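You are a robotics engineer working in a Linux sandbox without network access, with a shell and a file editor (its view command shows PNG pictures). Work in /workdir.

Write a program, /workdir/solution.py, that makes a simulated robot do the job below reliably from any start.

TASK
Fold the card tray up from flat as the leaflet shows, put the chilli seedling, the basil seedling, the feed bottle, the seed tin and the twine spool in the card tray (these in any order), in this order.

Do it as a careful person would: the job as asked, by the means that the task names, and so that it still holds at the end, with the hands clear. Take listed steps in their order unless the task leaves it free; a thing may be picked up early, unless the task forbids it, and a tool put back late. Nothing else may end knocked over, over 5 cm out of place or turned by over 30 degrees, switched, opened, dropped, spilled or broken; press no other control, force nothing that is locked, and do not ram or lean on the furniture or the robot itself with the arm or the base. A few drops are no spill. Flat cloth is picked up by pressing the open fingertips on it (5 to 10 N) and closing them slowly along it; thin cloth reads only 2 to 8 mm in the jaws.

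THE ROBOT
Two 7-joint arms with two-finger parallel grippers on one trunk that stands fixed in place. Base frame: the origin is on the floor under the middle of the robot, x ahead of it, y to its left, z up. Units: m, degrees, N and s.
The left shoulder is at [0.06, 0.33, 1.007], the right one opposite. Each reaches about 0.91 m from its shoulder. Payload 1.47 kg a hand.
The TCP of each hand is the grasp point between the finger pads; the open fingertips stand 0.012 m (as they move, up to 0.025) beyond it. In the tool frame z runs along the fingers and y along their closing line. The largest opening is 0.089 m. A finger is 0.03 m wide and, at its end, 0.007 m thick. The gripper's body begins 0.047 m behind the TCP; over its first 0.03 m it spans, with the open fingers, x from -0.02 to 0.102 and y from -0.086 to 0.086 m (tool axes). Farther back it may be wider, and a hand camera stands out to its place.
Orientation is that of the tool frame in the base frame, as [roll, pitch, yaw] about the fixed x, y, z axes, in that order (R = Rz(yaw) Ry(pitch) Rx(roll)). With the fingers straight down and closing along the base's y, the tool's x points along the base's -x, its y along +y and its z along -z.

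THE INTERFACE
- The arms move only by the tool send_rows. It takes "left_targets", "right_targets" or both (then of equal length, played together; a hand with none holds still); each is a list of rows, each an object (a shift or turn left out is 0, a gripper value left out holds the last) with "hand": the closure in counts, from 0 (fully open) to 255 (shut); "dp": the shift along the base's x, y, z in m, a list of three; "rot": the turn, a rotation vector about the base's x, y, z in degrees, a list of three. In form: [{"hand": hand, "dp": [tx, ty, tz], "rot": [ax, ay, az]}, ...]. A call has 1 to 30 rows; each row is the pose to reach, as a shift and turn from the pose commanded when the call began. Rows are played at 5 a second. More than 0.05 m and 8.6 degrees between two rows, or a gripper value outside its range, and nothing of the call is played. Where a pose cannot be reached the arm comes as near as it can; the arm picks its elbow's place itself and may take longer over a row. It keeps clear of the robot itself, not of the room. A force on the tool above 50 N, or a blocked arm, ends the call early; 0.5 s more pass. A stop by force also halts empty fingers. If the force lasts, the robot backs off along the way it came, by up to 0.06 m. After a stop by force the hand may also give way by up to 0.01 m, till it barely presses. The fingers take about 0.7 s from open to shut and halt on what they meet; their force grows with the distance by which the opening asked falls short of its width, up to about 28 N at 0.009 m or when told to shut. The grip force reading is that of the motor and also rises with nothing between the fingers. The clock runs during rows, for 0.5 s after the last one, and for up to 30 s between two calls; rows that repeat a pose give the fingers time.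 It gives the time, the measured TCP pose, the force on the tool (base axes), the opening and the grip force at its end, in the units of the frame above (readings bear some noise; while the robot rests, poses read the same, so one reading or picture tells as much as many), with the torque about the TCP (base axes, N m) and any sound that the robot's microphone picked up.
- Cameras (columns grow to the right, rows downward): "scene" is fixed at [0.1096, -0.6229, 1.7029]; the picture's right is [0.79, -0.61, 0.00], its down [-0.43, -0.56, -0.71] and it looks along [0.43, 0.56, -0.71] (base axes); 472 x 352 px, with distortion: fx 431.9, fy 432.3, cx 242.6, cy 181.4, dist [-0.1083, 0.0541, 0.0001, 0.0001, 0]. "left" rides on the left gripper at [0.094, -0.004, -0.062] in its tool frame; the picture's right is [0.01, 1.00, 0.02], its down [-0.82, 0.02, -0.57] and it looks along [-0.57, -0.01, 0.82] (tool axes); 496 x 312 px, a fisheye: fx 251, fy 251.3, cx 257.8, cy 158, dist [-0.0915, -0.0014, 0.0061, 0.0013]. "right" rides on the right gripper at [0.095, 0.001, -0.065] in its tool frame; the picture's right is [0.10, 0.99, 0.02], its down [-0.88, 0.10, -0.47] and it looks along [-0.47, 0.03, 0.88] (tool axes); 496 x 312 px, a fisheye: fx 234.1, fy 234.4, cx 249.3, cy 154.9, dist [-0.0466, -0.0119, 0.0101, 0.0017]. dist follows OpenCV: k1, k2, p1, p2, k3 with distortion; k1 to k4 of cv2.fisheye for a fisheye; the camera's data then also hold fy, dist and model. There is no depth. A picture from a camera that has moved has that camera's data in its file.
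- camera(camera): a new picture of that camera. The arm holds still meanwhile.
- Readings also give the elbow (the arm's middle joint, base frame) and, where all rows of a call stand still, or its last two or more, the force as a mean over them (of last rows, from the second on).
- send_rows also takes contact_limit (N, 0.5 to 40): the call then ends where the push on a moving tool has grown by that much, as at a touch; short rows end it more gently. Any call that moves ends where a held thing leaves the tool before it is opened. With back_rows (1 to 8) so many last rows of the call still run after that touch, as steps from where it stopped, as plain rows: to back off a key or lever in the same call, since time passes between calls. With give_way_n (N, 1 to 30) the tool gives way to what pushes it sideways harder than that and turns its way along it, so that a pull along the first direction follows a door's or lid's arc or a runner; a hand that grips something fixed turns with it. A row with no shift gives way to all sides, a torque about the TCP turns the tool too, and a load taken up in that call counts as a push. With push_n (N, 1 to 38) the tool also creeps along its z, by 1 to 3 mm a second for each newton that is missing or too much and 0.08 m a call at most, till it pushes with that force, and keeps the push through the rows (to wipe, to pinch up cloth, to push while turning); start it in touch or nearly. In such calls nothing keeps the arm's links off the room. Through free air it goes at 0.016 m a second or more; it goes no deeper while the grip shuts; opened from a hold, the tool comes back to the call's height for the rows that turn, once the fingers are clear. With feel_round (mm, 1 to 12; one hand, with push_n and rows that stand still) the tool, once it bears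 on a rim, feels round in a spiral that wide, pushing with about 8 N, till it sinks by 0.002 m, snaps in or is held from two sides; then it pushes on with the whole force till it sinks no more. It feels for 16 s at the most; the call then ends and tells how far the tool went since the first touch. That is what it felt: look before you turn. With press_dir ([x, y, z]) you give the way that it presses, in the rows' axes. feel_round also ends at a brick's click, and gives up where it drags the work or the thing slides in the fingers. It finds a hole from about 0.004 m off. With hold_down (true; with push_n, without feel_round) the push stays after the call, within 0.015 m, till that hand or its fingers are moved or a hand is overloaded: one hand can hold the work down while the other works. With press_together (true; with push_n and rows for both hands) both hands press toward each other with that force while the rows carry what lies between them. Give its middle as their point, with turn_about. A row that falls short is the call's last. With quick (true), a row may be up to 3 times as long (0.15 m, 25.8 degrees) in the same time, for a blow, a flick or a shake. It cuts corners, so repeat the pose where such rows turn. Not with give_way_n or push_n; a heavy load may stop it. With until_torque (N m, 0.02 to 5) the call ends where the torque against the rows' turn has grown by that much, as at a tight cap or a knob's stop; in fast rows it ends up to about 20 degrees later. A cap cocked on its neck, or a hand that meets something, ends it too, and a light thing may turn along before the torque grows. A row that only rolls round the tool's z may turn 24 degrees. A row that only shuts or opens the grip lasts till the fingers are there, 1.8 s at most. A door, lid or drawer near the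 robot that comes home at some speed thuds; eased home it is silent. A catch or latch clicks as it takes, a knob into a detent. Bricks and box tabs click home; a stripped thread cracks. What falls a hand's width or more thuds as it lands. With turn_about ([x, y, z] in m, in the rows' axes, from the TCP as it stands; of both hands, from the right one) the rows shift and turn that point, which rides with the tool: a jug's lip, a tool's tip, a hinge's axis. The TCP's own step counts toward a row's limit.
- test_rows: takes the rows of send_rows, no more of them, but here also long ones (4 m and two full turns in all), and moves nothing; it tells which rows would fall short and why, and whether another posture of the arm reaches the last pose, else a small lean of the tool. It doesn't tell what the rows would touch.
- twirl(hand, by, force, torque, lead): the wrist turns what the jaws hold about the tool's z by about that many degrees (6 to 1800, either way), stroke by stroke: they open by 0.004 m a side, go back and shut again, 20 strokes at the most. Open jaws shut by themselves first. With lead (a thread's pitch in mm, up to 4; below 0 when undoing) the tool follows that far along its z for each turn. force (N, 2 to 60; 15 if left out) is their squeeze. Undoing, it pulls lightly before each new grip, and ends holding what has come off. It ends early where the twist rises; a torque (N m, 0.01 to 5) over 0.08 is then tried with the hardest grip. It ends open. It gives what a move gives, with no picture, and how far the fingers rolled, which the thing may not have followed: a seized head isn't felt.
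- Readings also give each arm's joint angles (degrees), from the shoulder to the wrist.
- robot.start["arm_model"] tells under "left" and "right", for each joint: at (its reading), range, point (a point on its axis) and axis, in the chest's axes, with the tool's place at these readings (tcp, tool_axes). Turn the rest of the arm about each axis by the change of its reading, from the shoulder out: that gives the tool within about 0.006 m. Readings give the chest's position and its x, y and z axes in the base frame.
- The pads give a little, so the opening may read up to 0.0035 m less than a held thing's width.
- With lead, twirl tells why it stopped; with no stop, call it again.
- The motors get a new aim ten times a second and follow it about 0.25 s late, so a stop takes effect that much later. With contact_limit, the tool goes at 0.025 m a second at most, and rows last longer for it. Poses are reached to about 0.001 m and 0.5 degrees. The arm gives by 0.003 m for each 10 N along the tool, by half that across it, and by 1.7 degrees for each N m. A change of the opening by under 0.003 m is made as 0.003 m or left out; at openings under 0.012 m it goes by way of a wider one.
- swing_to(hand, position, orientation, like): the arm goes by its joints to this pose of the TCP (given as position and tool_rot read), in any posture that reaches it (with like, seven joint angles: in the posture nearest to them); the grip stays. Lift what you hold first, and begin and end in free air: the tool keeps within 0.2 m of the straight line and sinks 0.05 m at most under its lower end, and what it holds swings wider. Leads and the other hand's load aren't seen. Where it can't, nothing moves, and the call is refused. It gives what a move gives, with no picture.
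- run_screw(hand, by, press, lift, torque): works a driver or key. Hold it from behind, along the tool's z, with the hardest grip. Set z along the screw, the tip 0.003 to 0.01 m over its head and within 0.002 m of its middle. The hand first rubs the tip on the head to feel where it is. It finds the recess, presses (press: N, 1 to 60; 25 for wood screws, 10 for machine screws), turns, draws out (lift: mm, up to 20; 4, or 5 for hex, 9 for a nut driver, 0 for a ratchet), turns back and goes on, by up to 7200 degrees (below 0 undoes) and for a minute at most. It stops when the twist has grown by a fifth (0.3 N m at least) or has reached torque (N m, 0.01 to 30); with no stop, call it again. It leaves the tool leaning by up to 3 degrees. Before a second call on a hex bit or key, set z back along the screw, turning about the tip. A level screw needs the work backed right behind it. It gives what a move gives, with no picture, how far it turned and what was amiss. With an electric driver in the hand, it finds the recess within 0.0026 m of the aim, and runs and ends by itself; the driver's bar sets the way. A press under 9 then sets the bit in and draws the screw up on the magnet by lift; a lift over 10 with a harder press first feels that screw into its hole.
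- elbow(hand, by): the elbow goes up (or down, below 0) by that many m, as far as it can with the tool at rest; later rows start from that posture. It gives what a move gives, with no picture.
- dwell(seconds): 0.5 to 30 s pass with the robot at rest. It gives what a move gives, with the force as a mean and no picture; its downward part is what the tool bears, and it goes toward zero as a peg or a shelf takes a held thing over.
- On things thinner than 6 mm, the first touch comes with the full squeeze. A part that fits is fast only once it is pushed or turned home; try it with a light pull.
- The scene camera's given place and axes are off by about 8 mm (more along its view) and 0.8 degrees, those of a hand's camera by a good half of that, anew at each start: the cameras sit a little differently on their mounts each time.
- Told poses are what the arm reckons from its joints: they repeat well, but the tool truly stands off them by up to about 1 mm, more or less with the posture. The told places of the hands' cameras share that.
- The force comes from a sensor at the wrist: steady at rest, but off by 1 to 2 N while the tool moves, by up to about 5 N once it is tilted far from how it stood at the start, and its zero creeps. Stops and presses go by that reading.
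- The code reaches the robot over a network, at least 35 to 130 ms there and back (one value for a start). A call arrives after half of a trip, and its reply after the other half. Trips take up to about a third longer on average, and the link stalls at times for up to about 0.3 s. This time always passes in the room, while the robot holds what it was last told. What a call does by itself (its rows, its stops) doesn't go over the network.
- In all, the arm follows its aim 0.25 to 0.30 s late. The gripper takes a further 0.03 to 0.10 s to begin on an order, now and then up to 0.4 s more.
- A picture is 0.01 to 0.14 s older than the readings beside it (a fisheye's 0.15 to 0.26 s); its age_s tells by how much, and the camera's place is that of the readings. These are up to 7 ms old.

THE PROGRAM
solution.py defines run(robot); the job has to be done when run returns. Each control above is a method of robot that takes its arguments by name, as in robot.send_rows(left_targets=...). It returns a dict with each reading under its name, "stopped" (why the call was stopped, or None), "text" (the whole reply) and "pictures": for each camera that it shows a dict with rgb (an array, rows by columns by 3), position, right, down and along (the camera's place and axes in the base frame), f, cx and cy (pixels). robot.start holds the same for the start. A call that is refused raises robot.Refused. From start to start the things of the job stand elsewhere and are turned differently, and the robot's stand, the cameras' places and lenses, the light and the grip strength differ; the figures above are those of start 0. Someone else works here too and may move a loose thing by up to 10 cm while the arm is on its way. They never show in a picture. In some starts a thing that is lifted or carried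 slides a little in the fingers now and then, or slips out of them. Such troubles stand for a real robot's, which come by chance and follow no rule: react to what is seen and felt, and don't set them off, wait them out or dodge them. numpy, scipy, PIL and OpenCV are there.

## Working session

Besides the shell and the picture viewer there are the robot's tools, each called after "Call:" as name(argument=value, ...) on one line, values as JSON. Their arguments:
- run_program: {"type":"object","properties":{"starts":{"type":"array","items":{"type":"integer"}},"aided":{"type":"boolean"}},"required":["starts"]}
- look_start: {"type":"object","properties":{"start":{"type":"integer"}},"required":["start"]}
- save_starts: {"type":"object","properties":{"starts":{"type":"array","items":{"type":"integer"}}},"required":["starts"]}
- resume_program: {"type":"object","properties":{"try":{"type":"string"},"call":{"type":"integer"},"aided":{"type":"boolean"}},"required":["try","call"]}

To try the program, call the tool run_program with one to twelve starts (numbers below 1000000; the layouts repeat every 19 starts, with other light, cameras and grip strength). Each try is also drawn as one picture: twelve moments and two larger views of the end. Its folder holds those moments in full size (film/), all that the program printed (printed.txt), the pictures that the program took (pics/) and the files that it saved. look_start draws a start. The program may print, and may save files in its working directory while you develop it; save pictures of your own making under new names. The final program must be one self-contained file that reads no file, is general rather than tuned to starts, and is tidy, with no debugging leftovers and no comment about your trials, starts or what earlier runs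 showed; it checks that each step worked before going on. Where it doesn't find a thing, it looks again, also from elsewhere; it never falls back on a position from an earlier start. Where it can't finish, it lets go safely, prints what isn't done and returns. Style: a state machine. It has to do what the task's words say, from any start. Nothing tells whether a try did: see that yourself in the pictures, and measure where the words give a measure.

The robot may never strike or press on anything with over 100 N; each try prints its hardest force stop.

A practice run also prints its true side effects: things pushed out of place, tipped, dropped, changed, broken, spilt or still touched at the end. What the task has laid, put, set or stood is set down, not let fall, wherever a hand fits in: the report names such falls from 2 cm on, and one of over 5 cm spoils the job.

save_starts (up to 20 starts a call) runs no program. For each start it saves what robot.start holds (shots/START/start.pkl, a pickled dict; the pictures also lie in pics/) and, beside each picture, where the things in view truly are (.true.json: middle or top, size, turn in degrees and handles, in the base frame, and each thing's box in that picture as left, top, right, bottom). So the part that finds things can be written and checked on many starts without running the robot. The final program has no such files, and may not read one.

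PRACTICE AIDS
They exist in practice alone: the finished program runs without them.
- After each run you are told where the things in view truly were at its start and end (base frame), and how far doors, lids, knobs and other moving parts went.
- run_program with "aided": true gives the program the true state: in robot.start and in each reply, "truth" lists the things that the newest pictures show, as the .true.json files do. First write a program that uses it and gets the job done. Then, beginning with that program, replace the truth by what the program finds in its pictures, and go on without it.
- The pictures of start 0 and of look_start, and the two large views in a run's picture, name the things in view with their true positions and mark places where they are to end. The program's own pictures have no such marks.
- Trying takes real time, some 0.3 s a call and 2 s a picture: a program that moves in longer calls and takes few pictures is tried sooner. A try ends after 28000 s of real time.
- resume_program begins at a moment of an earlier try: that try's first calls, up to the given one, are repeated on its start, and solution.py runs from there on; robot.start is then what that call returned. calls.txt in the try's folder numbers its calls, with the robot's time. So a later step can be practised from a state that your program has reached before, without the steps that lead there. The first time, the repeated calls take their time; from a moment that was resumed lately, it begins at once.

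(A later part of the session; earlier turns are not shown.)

```bash
cd /workdir && wc -l src/*.py && cat src/00_head.py src/10_arm.py src/20_tray.py
```

```text
   64 src/00_head.py
  233 src/10_arm.py
   74 src/20_tray.py
  237 src/30_view.py
   87 src/35_things.py
   28 src/40_eyes.py
  238 src/50_fold.py
  147 src/60_pack.py
  357 src/70_job.py
 1465 total
"""Fold a roll-end card tray from its flat blank and pack five small things into it."""
import collections
import contextlib
import copy
import enum
import itertools
import math
import re

import cv2
import numpy as np
from scipy import ndimage, optimize
from scipy.spatial.transform import Rotation

X, Y, Z = np.eye(3)
HANDS = ("left", "right")


class Trouble(Exception):
    """A step did not come out as it should."""


def sind(a):
    return np.sin(np.radians(a))


def cosd(a):
    return np.cos(np.radians(a))


def unit(v):
    v = np.asarray(v, float)
    return v / np.linalg.norm(v)


def apart(a, b):
    """The level distance between two places."""
    return math.hypot(a[0] - b[0], a[1] - b[1])


def turn(axis, degrees):
    return Rotation.from_rotvec(unit(axis) * math.radians(degrees)).as_matrix()


def turn_between(a, b):
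    """The rotation vector, in degrees, that takes orientation a to b."""
    return np.degrees(Rotation.from_matrix(b @ a.T).as_rotvec())


def upright(azimuth):
    """Fingers straight down, the hand's camera toward this compass angle."""
    x = np.array([cosd(azimuth), sind(azimuth), 0.0])
    return np.column_stack([x, np.cross(-Z, x), -Z])


def azimuth_of(rot):
    return math.degrees(math.atan2(rot[1, 0], rot[0, 0]))


def leaning(rot, toward, degrees):
    """The orientation with the wrist tipped toward a level direction."""
    return turn(np.cross(Z, toward), degrees) @ rot


# ---------------------------------------------------------------- arms

OPEN = 0.089
FINGER_HALF_WIDTH = 0.015
FINGER_END = 0.006
JOINT_STIFFNESS = np.array([1500, 1500, 1000, 1000, 1000, 800, 800])  # N m per radian


def tip_length(width):
    """How far the fingertips stand beyond the TCP: they swing on 55 mm links."""
    return math.sqrt(0.055 ** 2 - (width / 2 - 0.009) ** 2) - 0.0293


class Kinematics:
    """One arm's joint model, to judge reach and to pick elbow-up postures."""

    def __init__(self, start, hand):
        model, chest = start["arm_model"][hand], np.array(start["chest position"])
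        self.at, self.range = np.radians(model["at"]), np.radians(model["range"])
        self.points = np.array(model["point"]) + chest
        self.axes = np.array([unit(a) for a in model["axis"]])
        self.cross = [np.cross(np.eye(3), a) for a in self.axes]
        self.tcp, self.rot = np.array(model["tcp"]) + chest, np.array(model["tool_axes"]).T
        self.shoulder = self.points[0]

    def forward(self, q):
        rot, shift, points, axes = np.eye(3), np.zeros(3), [], []
        for point, axis, k, d in zip(self.points, self.axes, self.cross, q - self.at):
            points.append(rot @ point + shift)
            axes.append(rot @ axis)
            step = np.eye(3) + math.sin(d) * k + (1 - math.cos(d)) * k @ k
            shift, rot = shift + rot @ (point - step @ point), rot @ step
        return rot @ self.tcp + shift, rot @ self.rot, np.array(points), np.array(axes)

    def posture(self, pos, rot):
        """Joint angles in degrees for this pose, or None where it is out of reach."""
        wrist = pos - 0.25 * rot[:, 2] - self.shoulder
        q = np.array([self.axes[0, 2] * math.atan2(wrist[1], wrist[0]), 0.3, 0, 1.5, 0, 1.2, 0])
        centring = np.array([0, 0, 0.3, 0, 0.1, 0, 0])
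        for i in range(45):
            at, at_rot, points, axes = self.forward(q)
            error = np.r_[pos - at, 0.3 * np.radians(turn_between(at_rot, rot))]
            jac = np.vstack([np.cross(axes, at - points).T, 0.3 * axes.T])
            inverse = jac.T @ np.linalg.inv(jac @ jac.T + 4e-4 * np.eye(6))
            dq = inverse @ error
            if i < 32:
                dq -= (np.eye(7) - inverse @ jac) @ (centring * q)
            q = q + dq / max(1, np.abs(dq).max() / 0.4)
            q[6] = (q[6] + math.pi) % (2 * math.pi) - math.pi
            q[:6] = np.clip(q[:6], self.range[:6, 0] + 0.03, self.range[:6, 1] - 0.03)
        return np.degrees(q) if np.linalg.norm(error) < 5e-4 else None

    def reaches(self, pos, rot, spare=0.02):
        return self.posture(pos + spare * unit((pos - self.shoulder) * [1, 1, 0]), rot) is not None


class Arm:
    """One arm. Its places are those of the point midway between the fingertips' ends."""

    def __init__(self, rig, hand):
        self.rig, self.hand = rig, hand
        self.end = 1 if hand == "left" else -1
        self.model = Kinematics(rig.robot.start, hand)
        self.opening = self.read("width")
        self.aim = self.tcp()
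        self.crept = self.carrying = False
        self.most_give = 0.029  # an arm that lags much farther behind its aim counts as blocked

    def read(self, name):
        return self.rig.reply[f"{self.hand}_{name}"]

    def tcp(self):
        rot = Rotation.from_euler("xyz", self.read("tool_rot"), degrees=True).as_matrix()
        return np.array(self.read("position")), rot

    def force(self):
        return np.array(self.read("ft_force"))

    def tip(self):
        pos, rot = self.tcp()
        return pos + rot[:, 2] * tip_length(self.read("width"))

    def aimed_tip(self):
        return self.aim[0] + self.aim[1][:, 2] * tip_length(self.opening)

    def give(self, force):
        """How far the fingertips yield to a force: aiming that far beyond a contact exerts it."""
        _, _, points, axes = self.model.forward(np.radians(self.read("joint angles")))
        levers = np.cross(axes, self.tip() - points)
        along = self.tcp()[1][:, 2]
        return levers.T @ (levers @ force / JOINT_STIFFNESS) + 0.00015 * (force + along * (along @ force))

    def _rows(self, way, step):
        tip, rot, width = self.aimed_tip(), self.aim[1], self.opening
        for to_tip, to_rot, to_width in way:
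            to_tip = tip if to_tip is None else np.asarray(to_tip, float)
            to_rot = rot if to_rot is None else to_rot
            to_width = width if to_width is None else float(np.clip(to_width, 0, OPEN))
            spin = turn_between(rot, to_rot)
            count = max(1, math.ceil(np.linalg.norm(to_tip - tip) / step),
                        math.ceil(np.linalg.norm(spin) / 8), math.ceil(abs(to_width - width) / step))
            for part in np.arange(1, count + 1) / count:
                r = Rotation.from_rotvec(np.radians(spin) * part).as_matrix() @ rot
                w = width + (to_width - width) * part
                yield tip + (to_tip - tip) * part - r[:, 2] * tip_length(w), r, w
            tip, rot, width = to_tip, to_rot, to_width

    def follow(self, way, step=0.035, **options):
        """Go through (place, orientation, opening) points; None keeps the last. Tells why it stopped."""
        rows = list(self._rows(way, step))
        while rows:
            played, targets = min(len(rows), 30), []
            for pos, rot, width in rows[:played]:
                row = {"dp": (pos - self.aim[0]).tolist(), "rot": turn_between(self.aim[1], rot).tolist()}
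                if width != self.opening:
                    row["hand"], self.opening = round(255 * (1 - width / OPEN)), width
                targets.append(row)
            reply = self.rig.call("send_rows", **{self.hand + "_targets": targets}, **options)
            self.aim = rows[played - 1][:2]
            if re.search("passed its limit|was blocked", reply["text"]):
                self.rig.overloaded()
                raise Trouble(f"the {self.hand} arm's move was stopped by a hard push")
            if "out of reach" in reply["text"]:
                self.aim = self.tcp()
                raise Trouble(f"the {self.hand} arm does not reach far enough")
            if reply["stopped"]:
                slipped = re.search(r"in row (\d+).*left the tool", reply["text"])
                self.aim = self.tcp()
                if self.carrying or not slipped:
                    return reply["stopped"]
                played, self.opening = max(1, int(slipped[1]) - 1), self.read("width")
            else:
                self._reckon(options.get("press_dir"))
            del rows[:played]
        return None

    def _reckon(self, pressed):
        """Keep track of the aim, which the robot moves by itself while it presses."""
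        if pressed:
            creep = (self.tip() - self.give(self.force()) - self.aimed_tip()) @ pressed
            self.aim, self.crept = (self.aim[0] + creep * np.array(pressed), self.aim[1]), True
        elif np.linalg.norm(self.force()) < 1.0 and (self.crept or np.linalg.norm(self.tcp()[0] - self.aim[0]) > 0.002):
            self.aim, self.crept = self.tcp(), False

    def go(self, tip=None, rot=None, width=None, **options):
        return self.follow([(tip, rot, width)], **options)

    def shift(self, by, **options):
        return self.go(self.aimed_tip() + by, **options)

    def travel(self, tip, rot, width, over):
        """Go straight up to at least some height, across, and down to a pose."""
        self.relax()
        here = self.aimed_tip()
        way = [(np.r_[here[:2], max(here[2], over)], None, None), (np.r_[tip[:2], max(tip[2], over)], rot, width)]
        if abs(azimuth_of(rot) - azimuth_of(self.aim[1])) > 150:
            way.insert(1, ((way[0][0] + way[1][0]) / 2, upright(0), None))
        self.follow(way + [(tip, None, None)] * int(tip[2] < over))

    def swing(self, tip, rot):
        """Go by the joints, through free air, into the elbow-up posture for a pose."""
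        pos = tip - rot[:, 2] * tip_length(self.opening)
        like = self.model.posture(pos, rot)
        if like is None:
            raise Trouble(f"the {self.hand} arm cannot reach {np.round(tip, 2)}")
        self.rig.call("swing_to", hand=self.hand, position=pos.tolist(), like=like.tolist(),
                      orientation=Rotation.from_matrix(rot).as_euler("xyz", degrees=True).tolist())
        self.aim = self.tcp()

    def touch_down(self, depth, force=2.0):
        """Go down gently until the fingers bear on something; gives their height there."""
        if not self.shift(-depth * Z, step=0.002, contact_limit=force):
            raise Trouble(f"the {self.hand} hand felt nothing under it")
        return self.tip()[2]

    def press(self, toward, force, way=(), rest=0, **options):
        """Keep up a push in one direction while following a way and for some rows after it."""
        return self.follow([*way] + [(None, None, None)] * rest, push_n=force, press_dir=toward.tolist(), **options)

    def hold_down(self, force, brace=np.zeros(3)):
        """Press on what lies under the fingers until moved again, and sideways with the brace's share of that force."""
        force = min(force, self.most_give / np.linalg.norm(self.give(brace - Z)))
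        for share in (0.8, 1, 1, 1):
            lead = self.give(share * force * (brace - Z) + self.force())
            try:
                self.press(-Z, share * force, [(self.aimed_tip() + lead * [1, 1, 0.6], None, None)],
                           rest=3, step=0.004, hold_down=True)
            except Trouble:
                self.most_give *= 0.9
                raise
            if np.linalg.norm(force * (brace - Z) + self.force()) < (1.0 if brace.any() else 2.0):
                break

    def drag(self, shifts, force):
        """Press on the card under the fingers and slide it over the table."""
        start = self.tip() + self.give(-force * Z)
        lead = self.give(0.38 * force * unit(shifts[-1]))
        self.go(start, step=0.004)
        self.press(-Z, force, [(start + lead + by, None, None) for by in shifts], rest=2, step=0.008)
        self.relax()

    def relax(self):
        """Take the load off the fingers without dragging what they bear on."""
        if np.linalg.norm(self.force()) > 2.5:
            self.go(self.tip(), step=0.008)


class Rig:
    """The robot and its newest readings."""

    def __init__(self, robot):
        self.robot, self.reply = robot, robot.start
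        self.clicks = 0
        self.left, self.right = (Arm(self, hand) for hand in HANDS)

    def arm(self, end):
        """The arm on the side of the tray's left (1) or right (-1) end."""
        return self.left if end > 0 else self.right

    def overloaded(self):
        """After a stop by force the robot has moved both arms' aims."""
        for arm in (self.left, self.right):
            pos, rot = arm.tcp()
            arm.aim, arm.crept = (pos - arm.give(arm.force()), rot), True

    def call(self, control, **arguments):
        reply = getattr(self.robot, control)(**arguments)
        if "left_position" in reply:
            self.reply = reply
        self.clicks += sum(line.count("click") for line in reply["text"].splitlines() if line.startswith("heard"))
        return reply


# ---------------------------------------------------------------- the tray

BOTH = (-1, 1)
CARD = 0.003
TOP_STRIP = 0.007
PLACE = ("x", "y", "yaw")
SIZE = ("length", "width", "height")


class Tray:
    """The tray's place, size and crease angles.

    Its x runs from the front wall (side -1) to the back wall (side 1), its y from the right end (-1)
    to the left end (1), its z up from the table.
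    """

    def __init__(self, table):
        self.values = dict(x=0.5, y=0.2, z=table, yaw=0.0, length=0.22, width=0.135, height=0.055)
        self.values.update({(crease, i): 0.0 for crease in ("wall", "outer", "top", "inner") for i in BOTH})
        self.values.update({("ear", side, end): 0.0 for side in BOTH for end in BOTH})

    def __getitem__(self, key):
        return self.values[key]

    def __setitem__(self, key, value):
        self.values[key] = value

    def axes(self):
        c, s = cosd(self["yaw"]), sind(self["yaw"])
        return np.array([[c, s, 0], [-s, c, 0], [0, 0, 1]])

    def at(self, x=0.0, y=0.0, z=0.0):
        return np.array([self["x"], self["y"], self["z"]]) + np.array([x, y, z]) @ self.axes()

    def local(self, point):
        return self.axes() @ (point - self.at())

    def measures(self):
        """Half the floor's width, half its length, and the walls' height."""
        return self["width"] / 2, self["length"] / 2, self["height"]

    def panels(self):
        """Each panel's outline halfway through the card, and its normal."""
        w, l, h = self.measures()
        plain = [(np.zeros(3), X, Y, [(-w, -l), (w, -l), (w, l), (-w, l)])]
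        for side in BOTH:
            root, up = side * w * X, side * cosd(self["wall", side]) * X + sind(self["wall", side]) * Z
            inward, hinge, ear = np.cross(up, side * Y), l - CARD, 0.935 * w
            plain.append((root, Y, up, [(-hinge, 0), (hinge, 0), (hinge, h), (-hinge, h)]))
            for end in BOTH:
                along = end * cosd(self["ear", side, end]) * Y + sind(self["ear", side, end]) * inward
                outline = [(0, 0.003), (ear, 0.003), (ear, 0.64 * h), (0.62 * ear, h - 0.0047), (0, h - 0.0018)]
                plain.append((root + end * hinge * Y, along, up, outline))
        for end in BOTH:
            root, angle = end * l * Y, 0
            for crease, run, near, far in (("outer", h, w + 0.001, w + 0.001), ("top", TOP_STRIP, w - 0.0026, w - 0.0026),
                                           ("inner", h - 0.0015, w - 0.0026, w - 0.0056)):
                angle += self[crease, end]
                along = end * cosd(angle) * Y + sind(angle) * Z
                plain.append((root, X, along, [(-near, 0), (near, 0), (far, run), (-far, run)]))
                root = root + run * along
        axes, origin = self.axes(), self.at(z=CARD / 2)
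        return [(origin + (root + np.array(outline) @ [a, b]) @ axes, np.cross(a, b) @ axes)
                for root, a, b, outline in plain]

    def faces(self, eye):
        """The panels' outlines as an eye sees them: the near face, with the cut edge on top of a raised panel."""
        faces = []
        for outline, normal in self.panels():
            raised = np.minimum((outline[:, 2:] - outline[:, 2].min()) / 0.05, 1)
            faces.append(outline + normal * math.copysign(CARD / 2, normal @ (eye - outline[0])) * (1 - 1.7 * raised ** 2))
        return faces
```

```bash
cd /workdir && cat src/50_fold.py
```

```text
# ---------------------------------------------------------------- folding

class Folder:
    """The folding strokes. One hand presses the floor down while the other works."""

    def __init__(self, rig, tray):
        self.rig, self.tray = rig, tray

    def clearance(self):
        """A height for the fingertips above every panel."""
        tray = self.tray
        ajar = any(15 < tray["outer", end] < 78 for end in BOTH)
        return max(tray["z"] + (0.1 if ajar else 0.06), *(outline[:, 2].max() for outline, _ in tray.panels())) + 0.025

    def hold_place(self):
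        """How far from the floor's middle, toward its own end, a hand holds."""
        return self.tray["length"] / 2 - 0.062

    def crosswise(self, end, lean):
        """The jaws closing across the tray, the camera and the wrist's lean toward an end."""
        return leaning(upright(self.tray["yaw"] + 90 * end), end * self.tray.axes()[1], lean)

    def stand_back(self, end):
        place = np.array([0.42, 0.13 + 0.35 * end, self.tray["z"] + 0.2])
        if np.linalg.norm(self.rig.arm(end).tip() - place) > 0.01:
            self.rig.arm(end).travel(place, upright(90 * end), None, place[2])

    def land(self, arm, spot, rot, tolerance=0.004):
        """Bring the shut fingers down on flat card; gives the height of the table under it."""
        above = self.clearance() - self.tray["z"] if self.tray["wall", -1] > 10 else 0.03
        arm.travel(spot + min(above, 0.07) * Z, rot, 0, self.tray["z"] + 0.14)
        table = arm.touch_down(0.08) - FINGER_HALF_WIDTH * abs(rot[2, 0]) - CARD
        if abs(table - self.tray["z"]) > tolerance:
            raise Trouble(f"the {arm.hand} hand did not come down on flat card")
        return table

    def hold(self, end, side):
        """Press the floor down; with a side, stand back from that long wall and brace against a push on it."""
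        arm, tray = self.rig.arm(end), self.tray
        self.land(arm, tray.at(-0.025 * side, end * self.hold_place()), self.crosswise(end, 13))
        arm.hold_down(35 if side else 28, 0.33 * side * tray.axes()[0])

    def holds(self, end, side):
        arm = self.rig.arm(end)
        return arm.force()[2] > 12 and apart(arm.tip(), self.tray.at(-0.025 * side, end * self.hold_place())) < 0.016

    def slide(self, by):
        tray = self.tray
        self.land(self.rig.left, tray.at(), upright(45))
        self.rig.left.drag([1.1 * by], 12)
        tray["x"], tray["y"], _ = tray.at() + by

    def swivel(self, degrees):
        """Turn the tray about the right hand's fingers, by its flat left end."""
        tray = self.tray
        pivot, spot = tray.at(0, -self.hold_place()), tray.at(0, tray["length"] / 2 + 0.075)
        self.land(self.rig.right, pivot, leaning(upright(-90), -Y, 18))
        self.rig.right.hold_down(6)
        self.land(self.rig.left, spot, upright(90))
        self.rig.left.drag([turn(Z, a) @ (spot - pivot) + pivot - spot for a in np.linspace(0, 1.25 * degrees, 7)[1:]], 15)
        tray["x"], tray["y"], _ = turn(Z, degrees) @ (tray.at() - pivot) + pivot
        tray["yaw"] += degrees

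    def lift_edge(self, arm, hinge, out, length, angle, top, force, rot):
        """Raise a panel by the friction of the shut fingers on its free edge.

        A flat panel's edge lies level with the fingers' very end, so it is first flexed once:
        that leaves it a little off the table, where the fingers' side gets a firm purchase on it.
        """
        def edge(a):
            return length * (out * cosd(a) + Z * sind(a))

        def arc(first, last):
            return [(arm.aimed_tip() + edge(a) - edge(first), None, None) for a in np.linspace(first, last, 7)[1:]]

        def carried(first, last, push):
            arm.press(-out, push, arc(first, last))
            return arm.force() @ out > 0.3 * push

        def engage():
            if rise < 0.002:
                if arm.touch_down(0.02) > self.tray["z"] + 0.002:
                    raise Trouble("the fingers came down on the card")
                arm.press(-Z, 4, [(None, None, None)] * 2 + [(arm.aimed_tip() - 0.009 * out, None, None)], step=0.002)
            else:
                arm.go(beside + rise * Z - 0.008 * out, step=0.003)
            loaded = arm.aimed_tip() + arm.give((arm.force() @ out - force) * out)
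            arm.press(-out, force, [(loaded, None, None)], rest=4, step=0.003)

        beside, rise = hinge + out * (length * cosd(angle) + FINGER_END + 0.005), length * sind(angle) - 0.008
        arm.travel(beside + max(rise, 0.006) * Z, rot, 0, self.clearance())
        engage()
        if angle < 4:
            if not carried(0, 22, force):
                return arm.shift(0.04 * Z)
            self.rig.call("dwell", seconds=1)
            carried(22, 11, 0.7 * force)
            arm.go(beside + 0.006 * Z, step=0.002)
            engage()
        middle = min(angle + 22, 44)
        if carried(angle, middle, force) and carried(middle, 46, force):
            arm.follow(arc(46, top))
        return arm.shift(0.03 * Z + 0.025 * out, step=0.008)

    def lift_wall(self, side, force):
        tray = self.tray
        w, _, h = tray.measures()
        self.lift_edge(self.rig.left, tray.at(side * w, 0.02 - self.hold_place()), side * tray.axes()[0], h,
                       tray["wall", side], 72, force, self.crosswise(1, 0))

    def crease_wall(self, side, top, seconds):
        """Bend a raised long wall far over and keep it there, so that it springs back to upright."""
        arm, tray = self.rig.left, self.tray
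        w, _, h = tray.measures()
        y, radius = 0.105 - self.hold_place(), h - 0.01

        def point(x, z):
            return tray.at(side * (w + x), y, z), None, None

        def bent(a):
            return point(radius * cosd(a) + CARD / 2 * sind(a) + FINGER_END, CARD / 2 * (1 - cosd(a)) + radius * sind(a))

        arm.travel(point(h + 0.018, 0.01)[0], self.crosswise(1, 0), 0, self.clearance())
        arm.follow([point(0.011 + h * cosd(a), h * sind(a) - 0.018) for a in range(30, 90, 10)]
                   + [bent(a) for a in np.linspace(90, top, 13)], step=0.012)
        arm.go(bent(top)[0] - arm.give(arm.force()))
        self.rig.call("dwell", seconds=seconds)
        arm.follow([bent(a) for a in np.linspace(top, 90, 7)] + [point(0.04, 0.04)], step=0.012)

    def astride(self, side, end, x, y, z, width):
        """The jaws astride a long wall: the outer pad x outside the wall and y beyond the ear's crease."""
        w, l, _ = self.tray.measures()
        return self.tray.at(side * (w + x - width / 2), end * (l - CARD + y), z), self.crosswise(end, 8), width

    def crease_ear(self, side, end, seconds):
        """Sweep an ear right round against its wall, so that it springs back to a right angle."""
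        arm = self.rig.arm(end)

        def point(x, y, width=0.0, z=0.022):
            return self.astride(side, end, x, y, z, width)

        arm.travel(*point(0.06, 0.036, 0.075), self.clearance())
        arm.follow([point(x, y, 0.042) for x, y in ((0, 0.042), (-0.015, 0.046), (-0.028, 0.04), (-0.04, 0.015), (-0.042, -0.008))]
                   + [point(-0.031, -0.027, 0.03), point(-0.014, -0.032)], step=0.012)
        self.rig.call("dwell", seconds=seconds)
        arm.follow([point(-0.031, -0.027), point(-0.04, -0.01), point(-0.038, 0.024), point(-0.038, 0.024, z=0.08)], step=0.012)

    def square_wall(self, side, end):
        """Set a long wall just short of upright: any farther in, it would catch the inner walls' sides."""
        arm = self.rig.arm(end)

        def point(x, width, z=0.04):
            return self.astride(side, end, x, -0.027, z, width)

        arm.travel(*point(0.025, 0.04), self.clearance())
        arm.follow([point(0.0045, 0.005), point(0.0045, 0.005)], step=0.004)
        arm.follow([point(0.016, 0.03), point(0.016, 0.03, 0.08)], step=0.01)

    def lengthwise(self, end, u, z, lean, width):
        """The jaws closing along the tray: the outer pad's end u inside an end's crease, the wrist leaning out."""
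        tray = self.tray
        return (tray.at(0, end * (tray["length"] / 2 - u - width / 2 * cosd(lean)), z + width / 2 * sind(lean)),
                leaning(upright(tray["yaw"]), end * tray.axes()[1], lean), width)

    def lift_flap(self, end, force):
        """Bend an end's inner wall up a little, so that a finger fits under it."""
        tray = self.tray
        _, l, h = tray.measures()
        self.lift_edge(self.rig.arm(end), tray.at(0, end * (l + h + 0.0015)), end * tray.axes()[1], h + 0.0045,
                       tray["top", end] + tray["inner", end], 52, force, upright(tray["yaw"]))

    def raise_end(self, end):
        """Pinch the lifted inner wall and draw the end wall upright by it."""
        arm, h = self.rig.arm(end), self.tray["height"]
        outer, inner, depth = h + 0.0015, h + 0.0045, 0.024

        def grip(wall, flap, lean, width):
            return self.lengthwise(end, depth * sind(lean) - outer * cosd(wall) - inner * cosd(flap) - CARD / 2,
                                   outer * sind(wall) + inner * sind(flap) - depth * cosd(lean), lean, width)

        arm.travel(*self.lengthwise(end, 0.003 - outer - inner, 0.006, 30, 0.05), self.clearance())
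        arm.follow([grip(3, 32, 30, 0.045), grip(8, 45, 30, 0.035), grip(14, 55, 30, 0.02), grip(18, 60, 30, 0),
                    (None, None, None)], step=0.007)
        if not 0.001 < arm.read("width") < 0.007:
            raise Trouble("the jaws missed the inner wall")
        arm.follow([grip(a, max(a, 60), 90 - max(a, 60), 0) for a in range(24, 91, 6)])
        arm.follow([self.lengthwise(end, -0.055, 0.1, 0, 0.05), self.lengthwise(end, -0.055, 0.14, 0, 0.05)], step=0.01)

    def crease_top(self, end):
        """Push an end that has sprung open upright again, and press the narrow strip on its top level."""
        arm, h = self.rig.arm(end), self.tray["height"]
        arc = [self.lengthwise(end, -(h + 0.005) * cosd(a) - FINGER_END, CARD / 2 + (h + 0.005) * sind(a), 0, 0)
               for a in range(22, 93, 10)]
        arm.travel(*arc[0], self.clearance())
        arm.follow(arc, step=0.006)
        for force in (12, 24, 33):
            arm.go(self.lengthwise(end, 0.003, h + 0.001, 0, 0)[0] + arm.give(-force * Z), step=0.003)
        self.rig.call("dwell", seconds=6)
        arm.relax()
        arm.follow(arc[::-1], step=0.006)

    def roll_end(self, end, recrease):
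        """Wipe the inner wall over the ears and down inside, and squeeze the two walls together."""
        arm, h = self.rig.arm(end), self.tray["height"]

        def outer(u, z, lean, width):
            return self.lengthwise(end, u, z, lean, width)

        def inner(u, z, lean, width):
            return outer(u - width * cosd(lean), z - width * sind(lean), lean, width)

        if self.tray["top", end] + self.tray["inner", end] < 50:
            arm.travel(*inner(-0.11, 0.055, 0, 0), self.clearance())
            arm.follow([inner(-0.055, 0.065, 15, 0), inner(-0.025, h + 0.018, 25, 0)], step=0.01)
            wipe = [inner(0.018 * sind(a) - 0.002, h + 0.002 + 0.018 * cosd(a), 25, 0.024) for a in range(0, 111, 22)]
        else:
            if recrease:
                self.crease_top(end)
            arm.travel(*outer(-0.1, 0.014, 40, 0.07), self.clearance())
            arm.follow([outer(-0.06, 0.018, 40, 0.07), outer(-0.002, h - 0.015, 40, 0.07)], step=0.008)
            wipe = [outer(-0.002, h - 0.012, 40, 0.03)]
        arm.follow(wipe + [outer(-0.002, h - 0.02, 12, 0.024), outer(-0.002, h - 0.028, 0, 0.024)], step=0.004)
        # The fingers come up before they open: a loaded fingertip would stick to the card and buckle.
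        arm.follow([outer(-0.003, z, 0, width) for z, width in ((h - 0.006, 0.024), (h - 0.006, 0.042), (0.011, 0.042))], step=0.004)
        arm.follow([outer(-0.002, 0.011, 0, 0.026), outer(-0.002, 0.016, 0, 0.01)], step=0.004)
        arm.go(width=0)
        arm.follow([(None, None, 0.03), outer(-0.012, h + 0.03, 0, 0.03)], step=0.015)

    def lock_end(self, end):
        """Press on an end wall's top to drive its tabs home."""
        arm, h = self.rig.arm(end), self.tray["height"]
        arm.travel(*self.lengthwise(end, 0.005, h + 0.014, 0, 0), self.clearance())
        arm.touch_down(0.02)
        for force in (12, 23):
            arm.go(arm.tip() + arm.give(-force * Z), step=0.003)
        arm.relax()
```

```bash
cd /workdir && cat src/60_pack.py src/70_job.py
```

```text
# ---------------------------------------------------------------- packing

class Packer:
    """Moves the things with the right hand."""

    def __init__(self, rig, eyes, tray):
        self.arm, self.eyes, self.tray = rig.right, eyes, tray

    @staticmethod
    def orientation(azimuth):
        """The wrist leans a little away from the camera, which lifts the camera and lengthens the reach."""
        rot = upright(azimuth)
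        return leaning(rot, -rot[:, 0], 12)

    def obstacles(self, things):
        """The things and the tray's walls as upright posts: x, y, top and radius."""
        tray = self.tray
        w, l, h = tray.measures()
        corners = np.array([(-w, -l + 0.008), (w, -l + 0.008), (w, l - 0.008), (-w, l - 0.008)])
        rim = np.linspace(corners, np.roll(corners, -1, 0), 25).reshape(-1, 2)
        return np.array([[*tray.at(x, y, h + CARD), 0.002] for x, y in rim]
                        + [[*(t.top + (t.kind.height - t.kind.top) * Z), t.kind.width / 2] for t in things])

    @staticmethod
    def room(tip, azimuth, width, posts):
        """The least gap between the posts and the hand's fingers, knuckles, links and camera."""
        x, y, depth = ((posts[:, :3] - tip) @ upright(azimuth)).T
        gaps = []
        for back, front, side, bottom in ((-0.023, 0.015, width / 2 + 0.011, 0), (-0.03, 0.012, width / 2 + 0.025, 0.042),
                                          (-0.04, 0.007, width / 2 + 0.05, 0.06), (0, 0.11, 0.05, 0.074)):
            level = np.hypot(x - x.clip(back, front), y - y.clip(-side, side)) - posts[:, 3]
            gaps.append(np.maximum(level, bottom + depth).min())
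        return min(gaps)

    def best_pose(self, tip, width, azimuths, others):
        """The gap that the roomiest reachable azimuth leaves round the hand, and that azimuth."""
        posts = self.obstacles(others)
        ranked = sorted(((min(self.room(tip, a, width, posts), 0.015) - abs(a) * 1e-5, a) for a in azimuths), reverse=True)
        for gap, azimuth in ranked:
            if all(self.arm.model.reaches(tip + up * Z, self.orientation(azimuth), 0.005) for up in (0, 0.11)):
                return gap, azimuth
        return -1.0, 0.0

    def grip_point(self, thing):
        base = np.clip(thing.top[2] - thing.kind.top, self.tray["z"], self.tray["z"] + BOARD)
        return np.r_[thing.top[:2], base + thing.kind.grip_height]

    def grasp(self, thing, things):
        return self.best_pose(self.grip_point(thing), thing.kind.width + 0.016, range(-90, 91, 10),
                              [other for other in things if apart(other.top, thing.top) > 0.015])

    def carrying_height(self, kind):
        return self.tray["z"] + 0.105 + kind.grip_height

    def grip_force(self):
        readings = [self.arm.rig.call("dwell", seconds=0.5)["right_finger_force"] for _ in range(3)]
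        return np.mean(readings)

    def squeeze(self, force):
        """Close the jaws by their smallest steps until they feel a force, for a thin pot stands little; tells whether they do."""
        while self.grip_force() < force:
            if self.arm.opening < 0.026:
                return False
            self.arm.go(width=self.arm.opening - 0.0034)
        return True

    def move_held(self, kind, tip, rot=None, **options):
        """Move a held thing, and feel whether it is still there whenever the arm stops."""
        for _ in range(4):
            stopped = self.arm.go(tip, rot, **options)
            if not self.squeeze(0.6 * kind.grip):
                self.release(kind)
                raise Trouble(f"the {kind.name} is not in the jaws")
            if not stopped:
                return
        raise Trouble(f"the arm keeps stopping with the {kind.name} in hand")

    def release(self, kind):
        self.arm.carrying = False
        self.arm.go(width=kind.width + 0.008, step=0.005)
        self.arm.go(np.r_[self.arm.aimed_tip()[:2], self.tray["z"] + 0.12], step=0.015)

    def pick(self, thing, things):
        """Check from just above that the thing is still there, close on it gently and lift it."""
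        arm, kind = self.arm, thing.kind
        gap, azimuth = self.grasp(thing, things)
        if gap < -0.004:
            raise Trouble(f"there is no way to grip the {kind.name}")
        hover = np.r_[thing.top[:2], self.tray["z"] + 0.108]
        arm.travel(hover, self.orientation(azimuth), kind.width + 0.016, hover[2] + 0.02)
        thing = find_again(self.eyes.snap(arm), thing)
        if thing is None:
            raise Trouble(f"the {kind.name} is no longer where it was")
        arm.go(np.r_[thing.top[:2], hover[2] - 0.005])
        arm.go(self.grip_point(thing), step=0.005, contact_limit=3)
        if arm.tip()[2] > self.grip_point(thing)[2] + 0.004:
            raise Trouble(f"the fingers met something on their way down to the {kind.name}")
        arm.go(width=kind.width + 0.003, step=0.005)
        arm.carrying = True
        self.squeeze(kind.grip)
        self.move_held(kind, self.grip_point(thing) + 0.02 * Z, step=0.005)
        self.move_held(kind, np.r_[thing.top[:2], self.carrying_height(kind)], step=0.015)
        return thing

    def free_place(self, kind, things):
        """Where and how to set a thing down.

        Tall things go toward the left end and back corners are filled first, so that the wrist leans over
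        low things or none. The middle comes last.
        """
        tray, own_end = self.tray, 1 if kind.height > 0.06 else -1
        w, l, _ = tray.measures()
        corners = [[(side * (w - 0.033), end * max(0.047, l - 0.06))] for end in (own_end, -own_end) for side in (1, -1)]
        anywhere = itertools.product(np.linspace(0.03 - w, w - 0.03, 5), np.linspace(0.04 - l, l - 0.04, 9))
        for places in (*corners, [(0, 0.003)], anywhere):
            tips = [tray.at(x, y, CARD + kind.grip_height) for x, y in places]
            options = [(*self.best_pose(tip, kind.width + 0.008, tray["yaw"] + np.arange(-75, 91, 15), things), tip)
                       for tip in tips if all(apart(tip, thing.top) > 0.043 for thing in things)]
            gap, azimuth, tip = max(options, key=lambda option: option[0], default=(-1.0, 0.0, None))
            if gap > -0.003:
                return tip, self.orientation(azimuth)
        raise Trouble(f"there is no room in the tray for the {kind.name}")

    def carry(self, kind, tip, rot):
        """Bring the held thing over a place."""
        self.move_held(kind, np.r_[tip[:2], self.carrying_height(kind)], rot, step=0.02)

    def set_down(self, kind, tip):
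        """Lower the held thing until it stands, and let go."""
        arm = self.arm
        for depth, step in ((-0.022, 0.004), (0.007, 0.002)):
            for _ in range(4):
                before = arm.tip()[2]
                stopped = arm.go(tip - depth * Z, step=step, contact_limit=1.5)
                if not (stopped and tip[2] + 0.004 < arm.tip()[2] < before - 0.002 and self.squeeze(0.6 * kind.grip)):
                    break
            if arm.tip()[2] > tip[2] - depth + 0.024:
                self.carry(kind, tip, None)
                raise Trouble(f"something is in the way of the {kind.name}")
        arm.relax()
        self.release(kind)

    def put_back(self, thing, things):
        self.carry(thing.kind, self.grip_point(thing), self.orientation(self.grasp(thing, things)[1]))
        self.set_down(thing.kind, self.grip_point(thing))


# ---------------------------------------------------------------- the state machine

# Working places for the tray's middle: how far behind the mat's front edge, and how far from the nearest thing.
WALLS_PLACE, RIGHT_END_PLACE, PACKING_PLACE = (0.14, 0.28), (0.11, 0.355), (0.1, 0.195)


class State(enum.Enum):
    FIND_BLANK = "finding the blank"
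    MEASURE = "measuring the blank"
    FIND_TRAY = "finding the tray again"
    FIND_THINGS = "finding the things"
    SLIDE = "sliding the tray into reach"
    SWIVEL = "turning the tray square"
    HOLD = "holding the tray down"
    LIFT_WALL = "lifting a long wall"
    CREASE_WALL = "creasing a long wall"
    FOLD_EAR = "folding an ear in"
    SQUARE_WALL = "setting a long wall upright"
    LIFT_FLAP = "lifting an inner wall"
    RAISE_END = "raising an end wall"
    ROLL_END = "rolling an inner wall in"
    LOCK_END = "pressing the tabs home"
    PICK = "picking a thing up"
    PUT = "putting a thing in the tray"
    DONE = "done"


# These come again for one step after another, so their tries are counted afresh for each.
PREPARATIONS = (State.FIND_TRAY, State.SLIDE, State.SWIVEL, State.HOLD)
MOST_TRIES = 6


def end_shapes(end, outers, bends):
    """Crease angles of an end, from its outer wall's angle and the whole bend of the two creases beyond."""
    return [{("outer", end): outer, ("top", end): min(bend, 10 + bend / 2, 88), ("inner", end): bend - min(bend, 10 + bend / 2, 88)}
            for outer in outers for bend in bends]


class Job:
    """Each state is a method that does one step, looks at what came of it and returns the next state with its arguments."""

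    def __init__(self, robot):
        self.rig, self.tray = Rig(robot), Tray(table=0.74)
        self.eyes, self.folder = Eyes(self.rig), Folder(self.rig, self.tray)
        self.packer = Packer(self.rig, self.eyes, self.tray)
        self.mat_edge, self.mat_yaw, self.nearest_thing = None, 0.0, 0.0
        self.locked, self.place = set(), None
        self.things, self.placed, self.in_hand = [], [], None
        self.visits, self.mishaps = collections.Counter(), (Trouble, robot.Refused)

    def run(self, step=(State.FIND_BLANK,)):
        while step[0] is not State.DONE and self.visits[step] < MOST_TRIES:
            if step[0] not in PREPARATIONS:
                self.visits = collections.Counter({key: n for key, n in self.visits.items() if key[0] not in PREPARATIONS})
            self.visits[step] += 1
            try:
                step = getattr(self, step[0].name.lower())(*step[1:])
            except self.mishaps as trouble:
                print(f"While {step[0].value}: {trouble}")
                step = self.recover(step)
        self.finish(step[0])

    def recover(self, step):
        """Get the hands out of the way and choose the state that looks afresh."""
        self.hands_clear()
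        if step[0] in (State.FIND_BLANK, State.MEASURE):
            return (State.FIND_BLANK,)
        if step[0] in (State.FIND_THINGS, State.PICK):
            return State.FIND_THINGS, len(self.placed)
        return (State.FIND_TRAY,)

    def hands_clear(self):
        """Let go of any card and draw both hands back, the one that holds the tray down last."""
        for arm in sorted((self.rig.left, self.rig.right), key=lambda arm: arm.force()[2]):
            with contextlib.suppress(*self.mishaps):
                if arm.read("width") > arm.opening + 0.0015 and not arm.carrying:
                    arm.go(width=arm.read("width") + 0.02)
                self.folder.stand_back(arm.end)

    def finish(self, state):
        if self.rig.right.carrying:
            with contextlib.suppress(*self.mishaps):
                self.packer.put_back(self.in_hand, self.things)
        self.hands_clear()
        if state is State.DONE:
            print("The tray is folded and all five things stand in it.")
            return
        print(f"Gave up while {state.value}.")
        if len(self.locked) < 2:
            print("Not done: the tray is not fully folded.")
        for kind in KINDS:
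            missing = kind.count - sum(thing.kind is kind for thing in self.packed())
            if missing:
                print(f"Not done: {missing} x {kind.name} not seen standing in the tray.")

    # ---- what comes next

    def rolled(self, end):
        return self.tray["outer", end] > 78 and self.tray["top", end] + self.tray["inner", end] > 150

    def ajar(self, end):
        return bool(self.tray["outer", end] > 15 and not self.rolled(end))

    def next_fold(self):
        """The first step of the leaflet that the tray still lacks."""
        tray = self.tray
        for side in BOTH:
            if max(tray["ear", side, end] for end in BOTH) < 45 and tray["wall", side] < 66:
                return State.LIFT_WALL if tray["wall", side] < 24 else State.CREASE_WALL, side
        for end, side in itertools.product((1, -1), BOTH):
            if tray["ear", side, end] < 70:
                return State.FOLD_EAR, side, end
        end = 1 if -1 in self.locked else -1
        if self.rolled(end):
            return State.LOCK_END, end
        for side in BOTH:
            if self.visits[State.SQUARE_WALL, side, end] < self.visits[State.ROLL_END, end] + (end < 0):
                return State.SQUARE_WALL, side, end
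        if self.ajar(end):
            return State.ROLL_END, end
        return State.LIFT_FLAP if tray["top", end] < 10 else State.RAISE_END, end

    def next_step(self):
        """The next fold or pick, or first what it needs: the tray in the right place and a hand holding it."""
        if len(self.locked) == 2:
            return self.misplaced(PACKING_PLACE) or (State.PUT if self.rig.right.carrying else State.FIND_THINGS, len(self.placed))
        step = self.next_fold()
        holder, side = (-1, step[1]) if step[0] in (State.LIFT_WALL, State.CREASE_WALL) else (-step[-1], 0)
        return self.misplaced(self.place_for(step)) or (step if self.folder.holds(holder, side) else (State.HOLD, holder, side))

    def place_for(self, step):
        """The right end needs more room while it lies flat. It is finished there if the right arm reaches it."""
        if step in ((State.LIFT_FLAP, -1), (State.RAISE_END, -1)):
            return RIGHT_END_PLACE
        in_reach = self.rig.right.model.reaches(self.tray.at(0, 0.02 - self.tray["length"] / 2), upright(0), 0.03)
        return self.place if self.place and in_reach and step[0] in (State.ROLL_END, State.LOCK_END) else WALLS_PLACE

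    def way_to(self, place):
        """The shift that brings the right hand's hold on the tray to where it belongs at a working place."""
        depth, gap = place
        ahead, left, _ = turn(Z, self.mat_yaw).T
        goal = self.mat_edge + depth * ahead + (self.nearest_thing + gap) * left
        goal += ahead * np.clip(0.43 - goal[0], 0, 0.175 - depth)
        return (goal - self.folder.hold_place() * left - self.tray.at(0, -self.folder.hold_place())) * [1, 1, 0]

    def misplaced(self, place):
        """The step that the tray needs to lie at a working place; once it has been there, it may drift a little."""
        tray, settled = self.tray, place == self.place
        if np.linalg.norm(self.way_to(place)) > (0.028 if settled else 0.014 + 0.003 * self.visits[State.SLIDE, place]):
            return State.SLIDE, place
        askew = 14 if settled or tray["wall", -1] > 10 else 5 + 1.5 * self.visits[State.SWIVEL,]
        if abs(tray["yaw"] - self.mat_yaw) > askew and tray["outer", 1] + tray["top", 1] < 10:
            return (State.SWIVEL,)
        self.place = place
        return None

    def packed(self):
        w, l, _ = self.tray.measures()
        return [thing for thing in self.things if (np.abs(self.tray.local(thing.top)[:2]) < [w, l]).all()]

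    # ---- looking

    def observe(self, end, azimuth, offset=0.12):
        """Look at the tray from over one end, and bring its place and the creases there up to date."""
        tray, before = self.tray, dict(self.tray.values)
        lowest = 60 if self.visits[State.SQUARE_WALL, 1, -1] else 0
        choices = [[{("wall", side): a} for a in range(lowest, 121, 3)] for side in BOTH]
        if end not in self.locked:
            if self.visits[State.LIFT_FLAP, end]:
                choices.append(end_shapes(end, range(0, 91, 10), (0, 6, 11, 16, 22, 30, 45, *range(60, 181, 20))))
            choices += [[{("ear", side, end): a} for a in range(-60, 151, 5)]
                        for side in BOTH if tray["outer", end] < 20 and tray["wall", side] > 60]
        for retry, (azimuth, height) in enumerate(((azimuth, 0.18), (20, 0.25), (70, 0.3))):
            whole = retry or not offset
            view = self.eyes.look(self.rig.arm(end), tray.at(0, end * offset), self.mat_yaw + end * azimuth, height)
            if whole:
                search_tray(view, tray, 0.14, range(-30, 31, 5))
            for reaches in ((10, 5), (4, 3)):
                fit_tray([view], tray, self.unknowns(end, whole), reaches=reaches)
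                for shapes in choices:
                    choose_shape([view], tray, shapes)
                if self.ajar(end) and not whole:
                    tray["y"] = before["y"]
            if fit_tray([view], tray, self.unknowns(end, whole), reaches=(8,) * self.ajar(end) + (4, 3)) > 0.7:
                return
            tray.values.update(before)
        raise Trouble("the tray does not look as it should")

    def unknowns(self, end, whole):
        """What a view from over an end can tell. An end wall that stands ajar hides where the floor ends."""
        creases = tuple((crease, each) for each in BOTH if self.ajar(each) for crease in ("outer", "top", "inner"))
        return (PLACE if whole or not self.ajar(end) else ("x", "yaw")) + creases

    def find_blank(self):
        tray, left = self.tray, self.rig.left
        if self.visits[State.FIND_BLANK,] == 1:
            left.swing(np.array([0.45, 0.28, 1.04]), upright(90))
            self.rig.right.swing(np.array([0.42, -0.25, 1.0]), upright(-90))
        for x, y, azimuth in ((0.45, 0.22, 90), (0.55, 0.2, 0), (0.45, 0.05, 60), (0.45, 0.38, 30)):
            tray.values.update(Tray(tray["z"]).values, x=x + 0.05, y=y)
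            view = self.eyes.look(left, np.array([x, y, tray["z"]]), azimuth, 0.3)
            if (search_tray(view, tray, 0.3, range(-84, 91, 6), (0.95, 1.05)) > 0.25
                    and fit_tray([view], tray, PLACE + SIZE, [view.mount], (14, 8, 4, 3)) > 0.7):
                return (State.MEASURE,)
            view.mount[:] = 0
        raise Trouble("the blank is not to be seen")

    def measure(self):
        """Feel the table's height, then fit the blank's size and both cameras' mounts to views from all round."""
        tray, views = self.tray, []
        tray["z"] = self.folder.land(self.rig.left, tray.at(), upright(45), tolerance=0.025)
        for end in (1, -1):
            self.folder.stand_back(-end)
            looks = [(0.1, -80, 0.2), (0.08, 0, 0.15), (0.1, 90, 0.18)] + [(-0.03, 90, 0.3), (0, 0, 0.28)] * (end > 0)
            views += [self.eyes.look(self.rig.arm(end), tray.at() + end * y * Y, end * azimuth, height)
                      for y, azimuth, height in looks]
        if fit_tray(views, tray, PLACE + SIZE, list(self.eyes.mounts.values()), (18, 12, 8, 4, 3)) < 0.85:
            raise Trouble("the views of the blank do not agree")
        self.mat_edge, self.mat_yaw = find_mat(views[3:5], tray)
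        return State.FIND_THINGS, None

    def find_tray(self):
        self.hands_clear()
        for end in (1, -1)[:1 if self.locked else 2]:
            self.observe(end, 0, offset=0.06 * (end not in self.locked))
            self.folder.stand_back(end)
        return self.next_step()

    def look_round(self, centre):
        ahead = turn(Z, self.mat_yaw)[:, 0]
        return [self.eyes.look(self.rig.right, centre + x * ahead, self.mat_yaw + azimuth, 0.21)
                for x, azimuth in ((0.05, -90), (0, 0), (-0.05, 90))]

    def where_placed(self):
        return [thing._replace(top=self.tray.at(*thing.top)) for thing in self.placed]

    def find_things(self, _count):
        """See that what was set into the tray stands there, and look for the rest."""
        ahead, left, _ = turn(Z, self.mat_yaw).T
        self.folder.stand_back(1)
        self.things, beside = [], self.mat_edge + 0.18 * ahead - 0.28 * left
        if self.visits[State.PICK, 0]:
            views = self.look_round(self.tray.at())
            if fit_tray(views, self.tray, PLACE) < 0.6:
                return (State.FIND_TRAY,)
            self.things = distinct([thing for thing in self.where_placed() if stands_in_tray(views, self.tray, thing)]
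                                   + find_things(views, self.tray.at(), 0.16))
        for shift in (0, 0.12 * left, -0.12 * left, 0.12 * ahead):
            if len(self.things) < 5:
                self.things = distinct(self.things + find_things(self.look_round(beside + shift), beside + shift, 0.24))
        if len(self.packed()) == 5:
            return (State.DONE,)
        if len(self.packed()) == len(self.things):
            raise Trouble("not all five things are to be seen")
        if len(self.locked) == 2:
            return State.PICK, len(self.placed)
        self.nearest_thing = max((thing.top - self.mat_edge) @ left for thing in self.things)
        return self.next_step()

    # ---- laying the tray out

    def slide(self, place):
        self.place = None
        self.folder.stand_back(-1)
        self.folder.slide(self.way_to(place))
        self.observe(1, 20, offset=0)
        return self.next_step()

    def swivel(self):
        self.folder.stand_back(1)
        self.folder.swivel(self.mat_yaw - self.tray["yaw"])
        self.folder.stand_back(-1)
        self.observe(1, 20, offset=0)
        return self.next_step()

    def hold(self, end, side):
        if abs(self.tray.local(self.rig.arm(-end).tip())[1]) < 0.1:
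            self.folder.stand_back(-end)
        self.folder.hold(end, side)
        self.observe(-end, 90)
        return self.next_step()

    # ---- folding

    def lift_wall(self, side):
        self.folder.lift_wall(side, 14 if self.visits[State.LIFT_WALL, side] % 2 else 15.5)
        self.tray["wall", side] = 36
        self.observe(1, 90)
        return self.next_step()

    def crease_wall(self, side):
        self.folder.crease_wall(side, 160, 5 * self.visits[State.CREASE_WALL, side])
        self.tray.values.update({("wall", side): 81, ("ear", side, -1): -35, ("ear", side, 1): -35})
        self.observe(1, 90)
        return self.next_step()

    def fold_ear(self, side, end):
        self.folder.crease_ear(side, end, self.visits[State.FOLD_EAR, side, end])
        self.tray["ear", side, end] = 90
        self.observe(end, 90)
        return self.next_step()

    def square_wall(self, side, end):
        self.folder.square_wall(side, end)
        self.tray["wall", side] = 90
        self.observe(end, 0, offset=0.14)
        return self.next_step()

    def lift_flap(self, end):
        self.folder.lift_flap(end, 9 + self.visits[State.LIFT_FLAP, end])
        self.tray["top", end] = 15
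        self.observe(end, 0, offset=0.14)
        return self.next_step()

    def raise_end(self, end):
        self.folder.raise_end(end)
        self.tray["outer", end] = 40
        self.observe(end, 0, offset=0.14)
        return self.next_step()

    def roll_end(self, end):
        self.folder.roll_end(end, recrease=self.visits[State.ROLL_END, end] % 2)
        self.tray.values.update(end_shapes(end, [90], [180])[0])
        self.observe(end, 0, offset=0.14)
        return self.next_step()

    def lock_end(self, end):
        self.folder.lock_end(end)
        self.observe(end, 0, offset=0.14)
        if self.rolled(end) and (self.rig.clicks or self.visits[State.LOCK_END, end] > 2):
            self.tray.values.update(end_shapes(end, [90], [180])[0])
            self.locked.add(end)
            self.rig.clicks = 0
        return self.next_step()

    # ---- packing

    def pick(self, count):
        waiting = [thing for thing in self.things if all(thing is not other for other in self.packed())]
        thing = max(waiting, key=lambda thing: min(self.packer.grasp(thing, self.things)[0], 0.004) - 0.006 * (thing.kind is BOTTLE))
        self.in_hand = self.packer.pick(thing, self.things)
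        return State.PUT, count

    def put(self, count):
        """Carry the thing over a free place, see that the tray is still under it, and set it down."""
        tray, thing = self.tray, self.in_hand
        tip, rot = self.packer.free_place(thing.kind, self.packed() + self.where_placed() * (len(self.things) < 5))
        self.packer.carry(thing.kind, tip, rot)
        if fit_tray([self.eyes.snap(self.rig.right)], copy.deepcopy(tray), PLACE, reaches=(6, 3)) < 0.5:
            raise Trouble("the tray is no longer where it was")
        self.packer.set_down(thing.kind, tip)
        self.placed.append(thing._replace(top=tray.local(tip + thing.top - self.packer.grip_point(thing)), match=1))
        return State.FIND_THINGS, count + 1


def run(robot):
    Job(robot).run()
```

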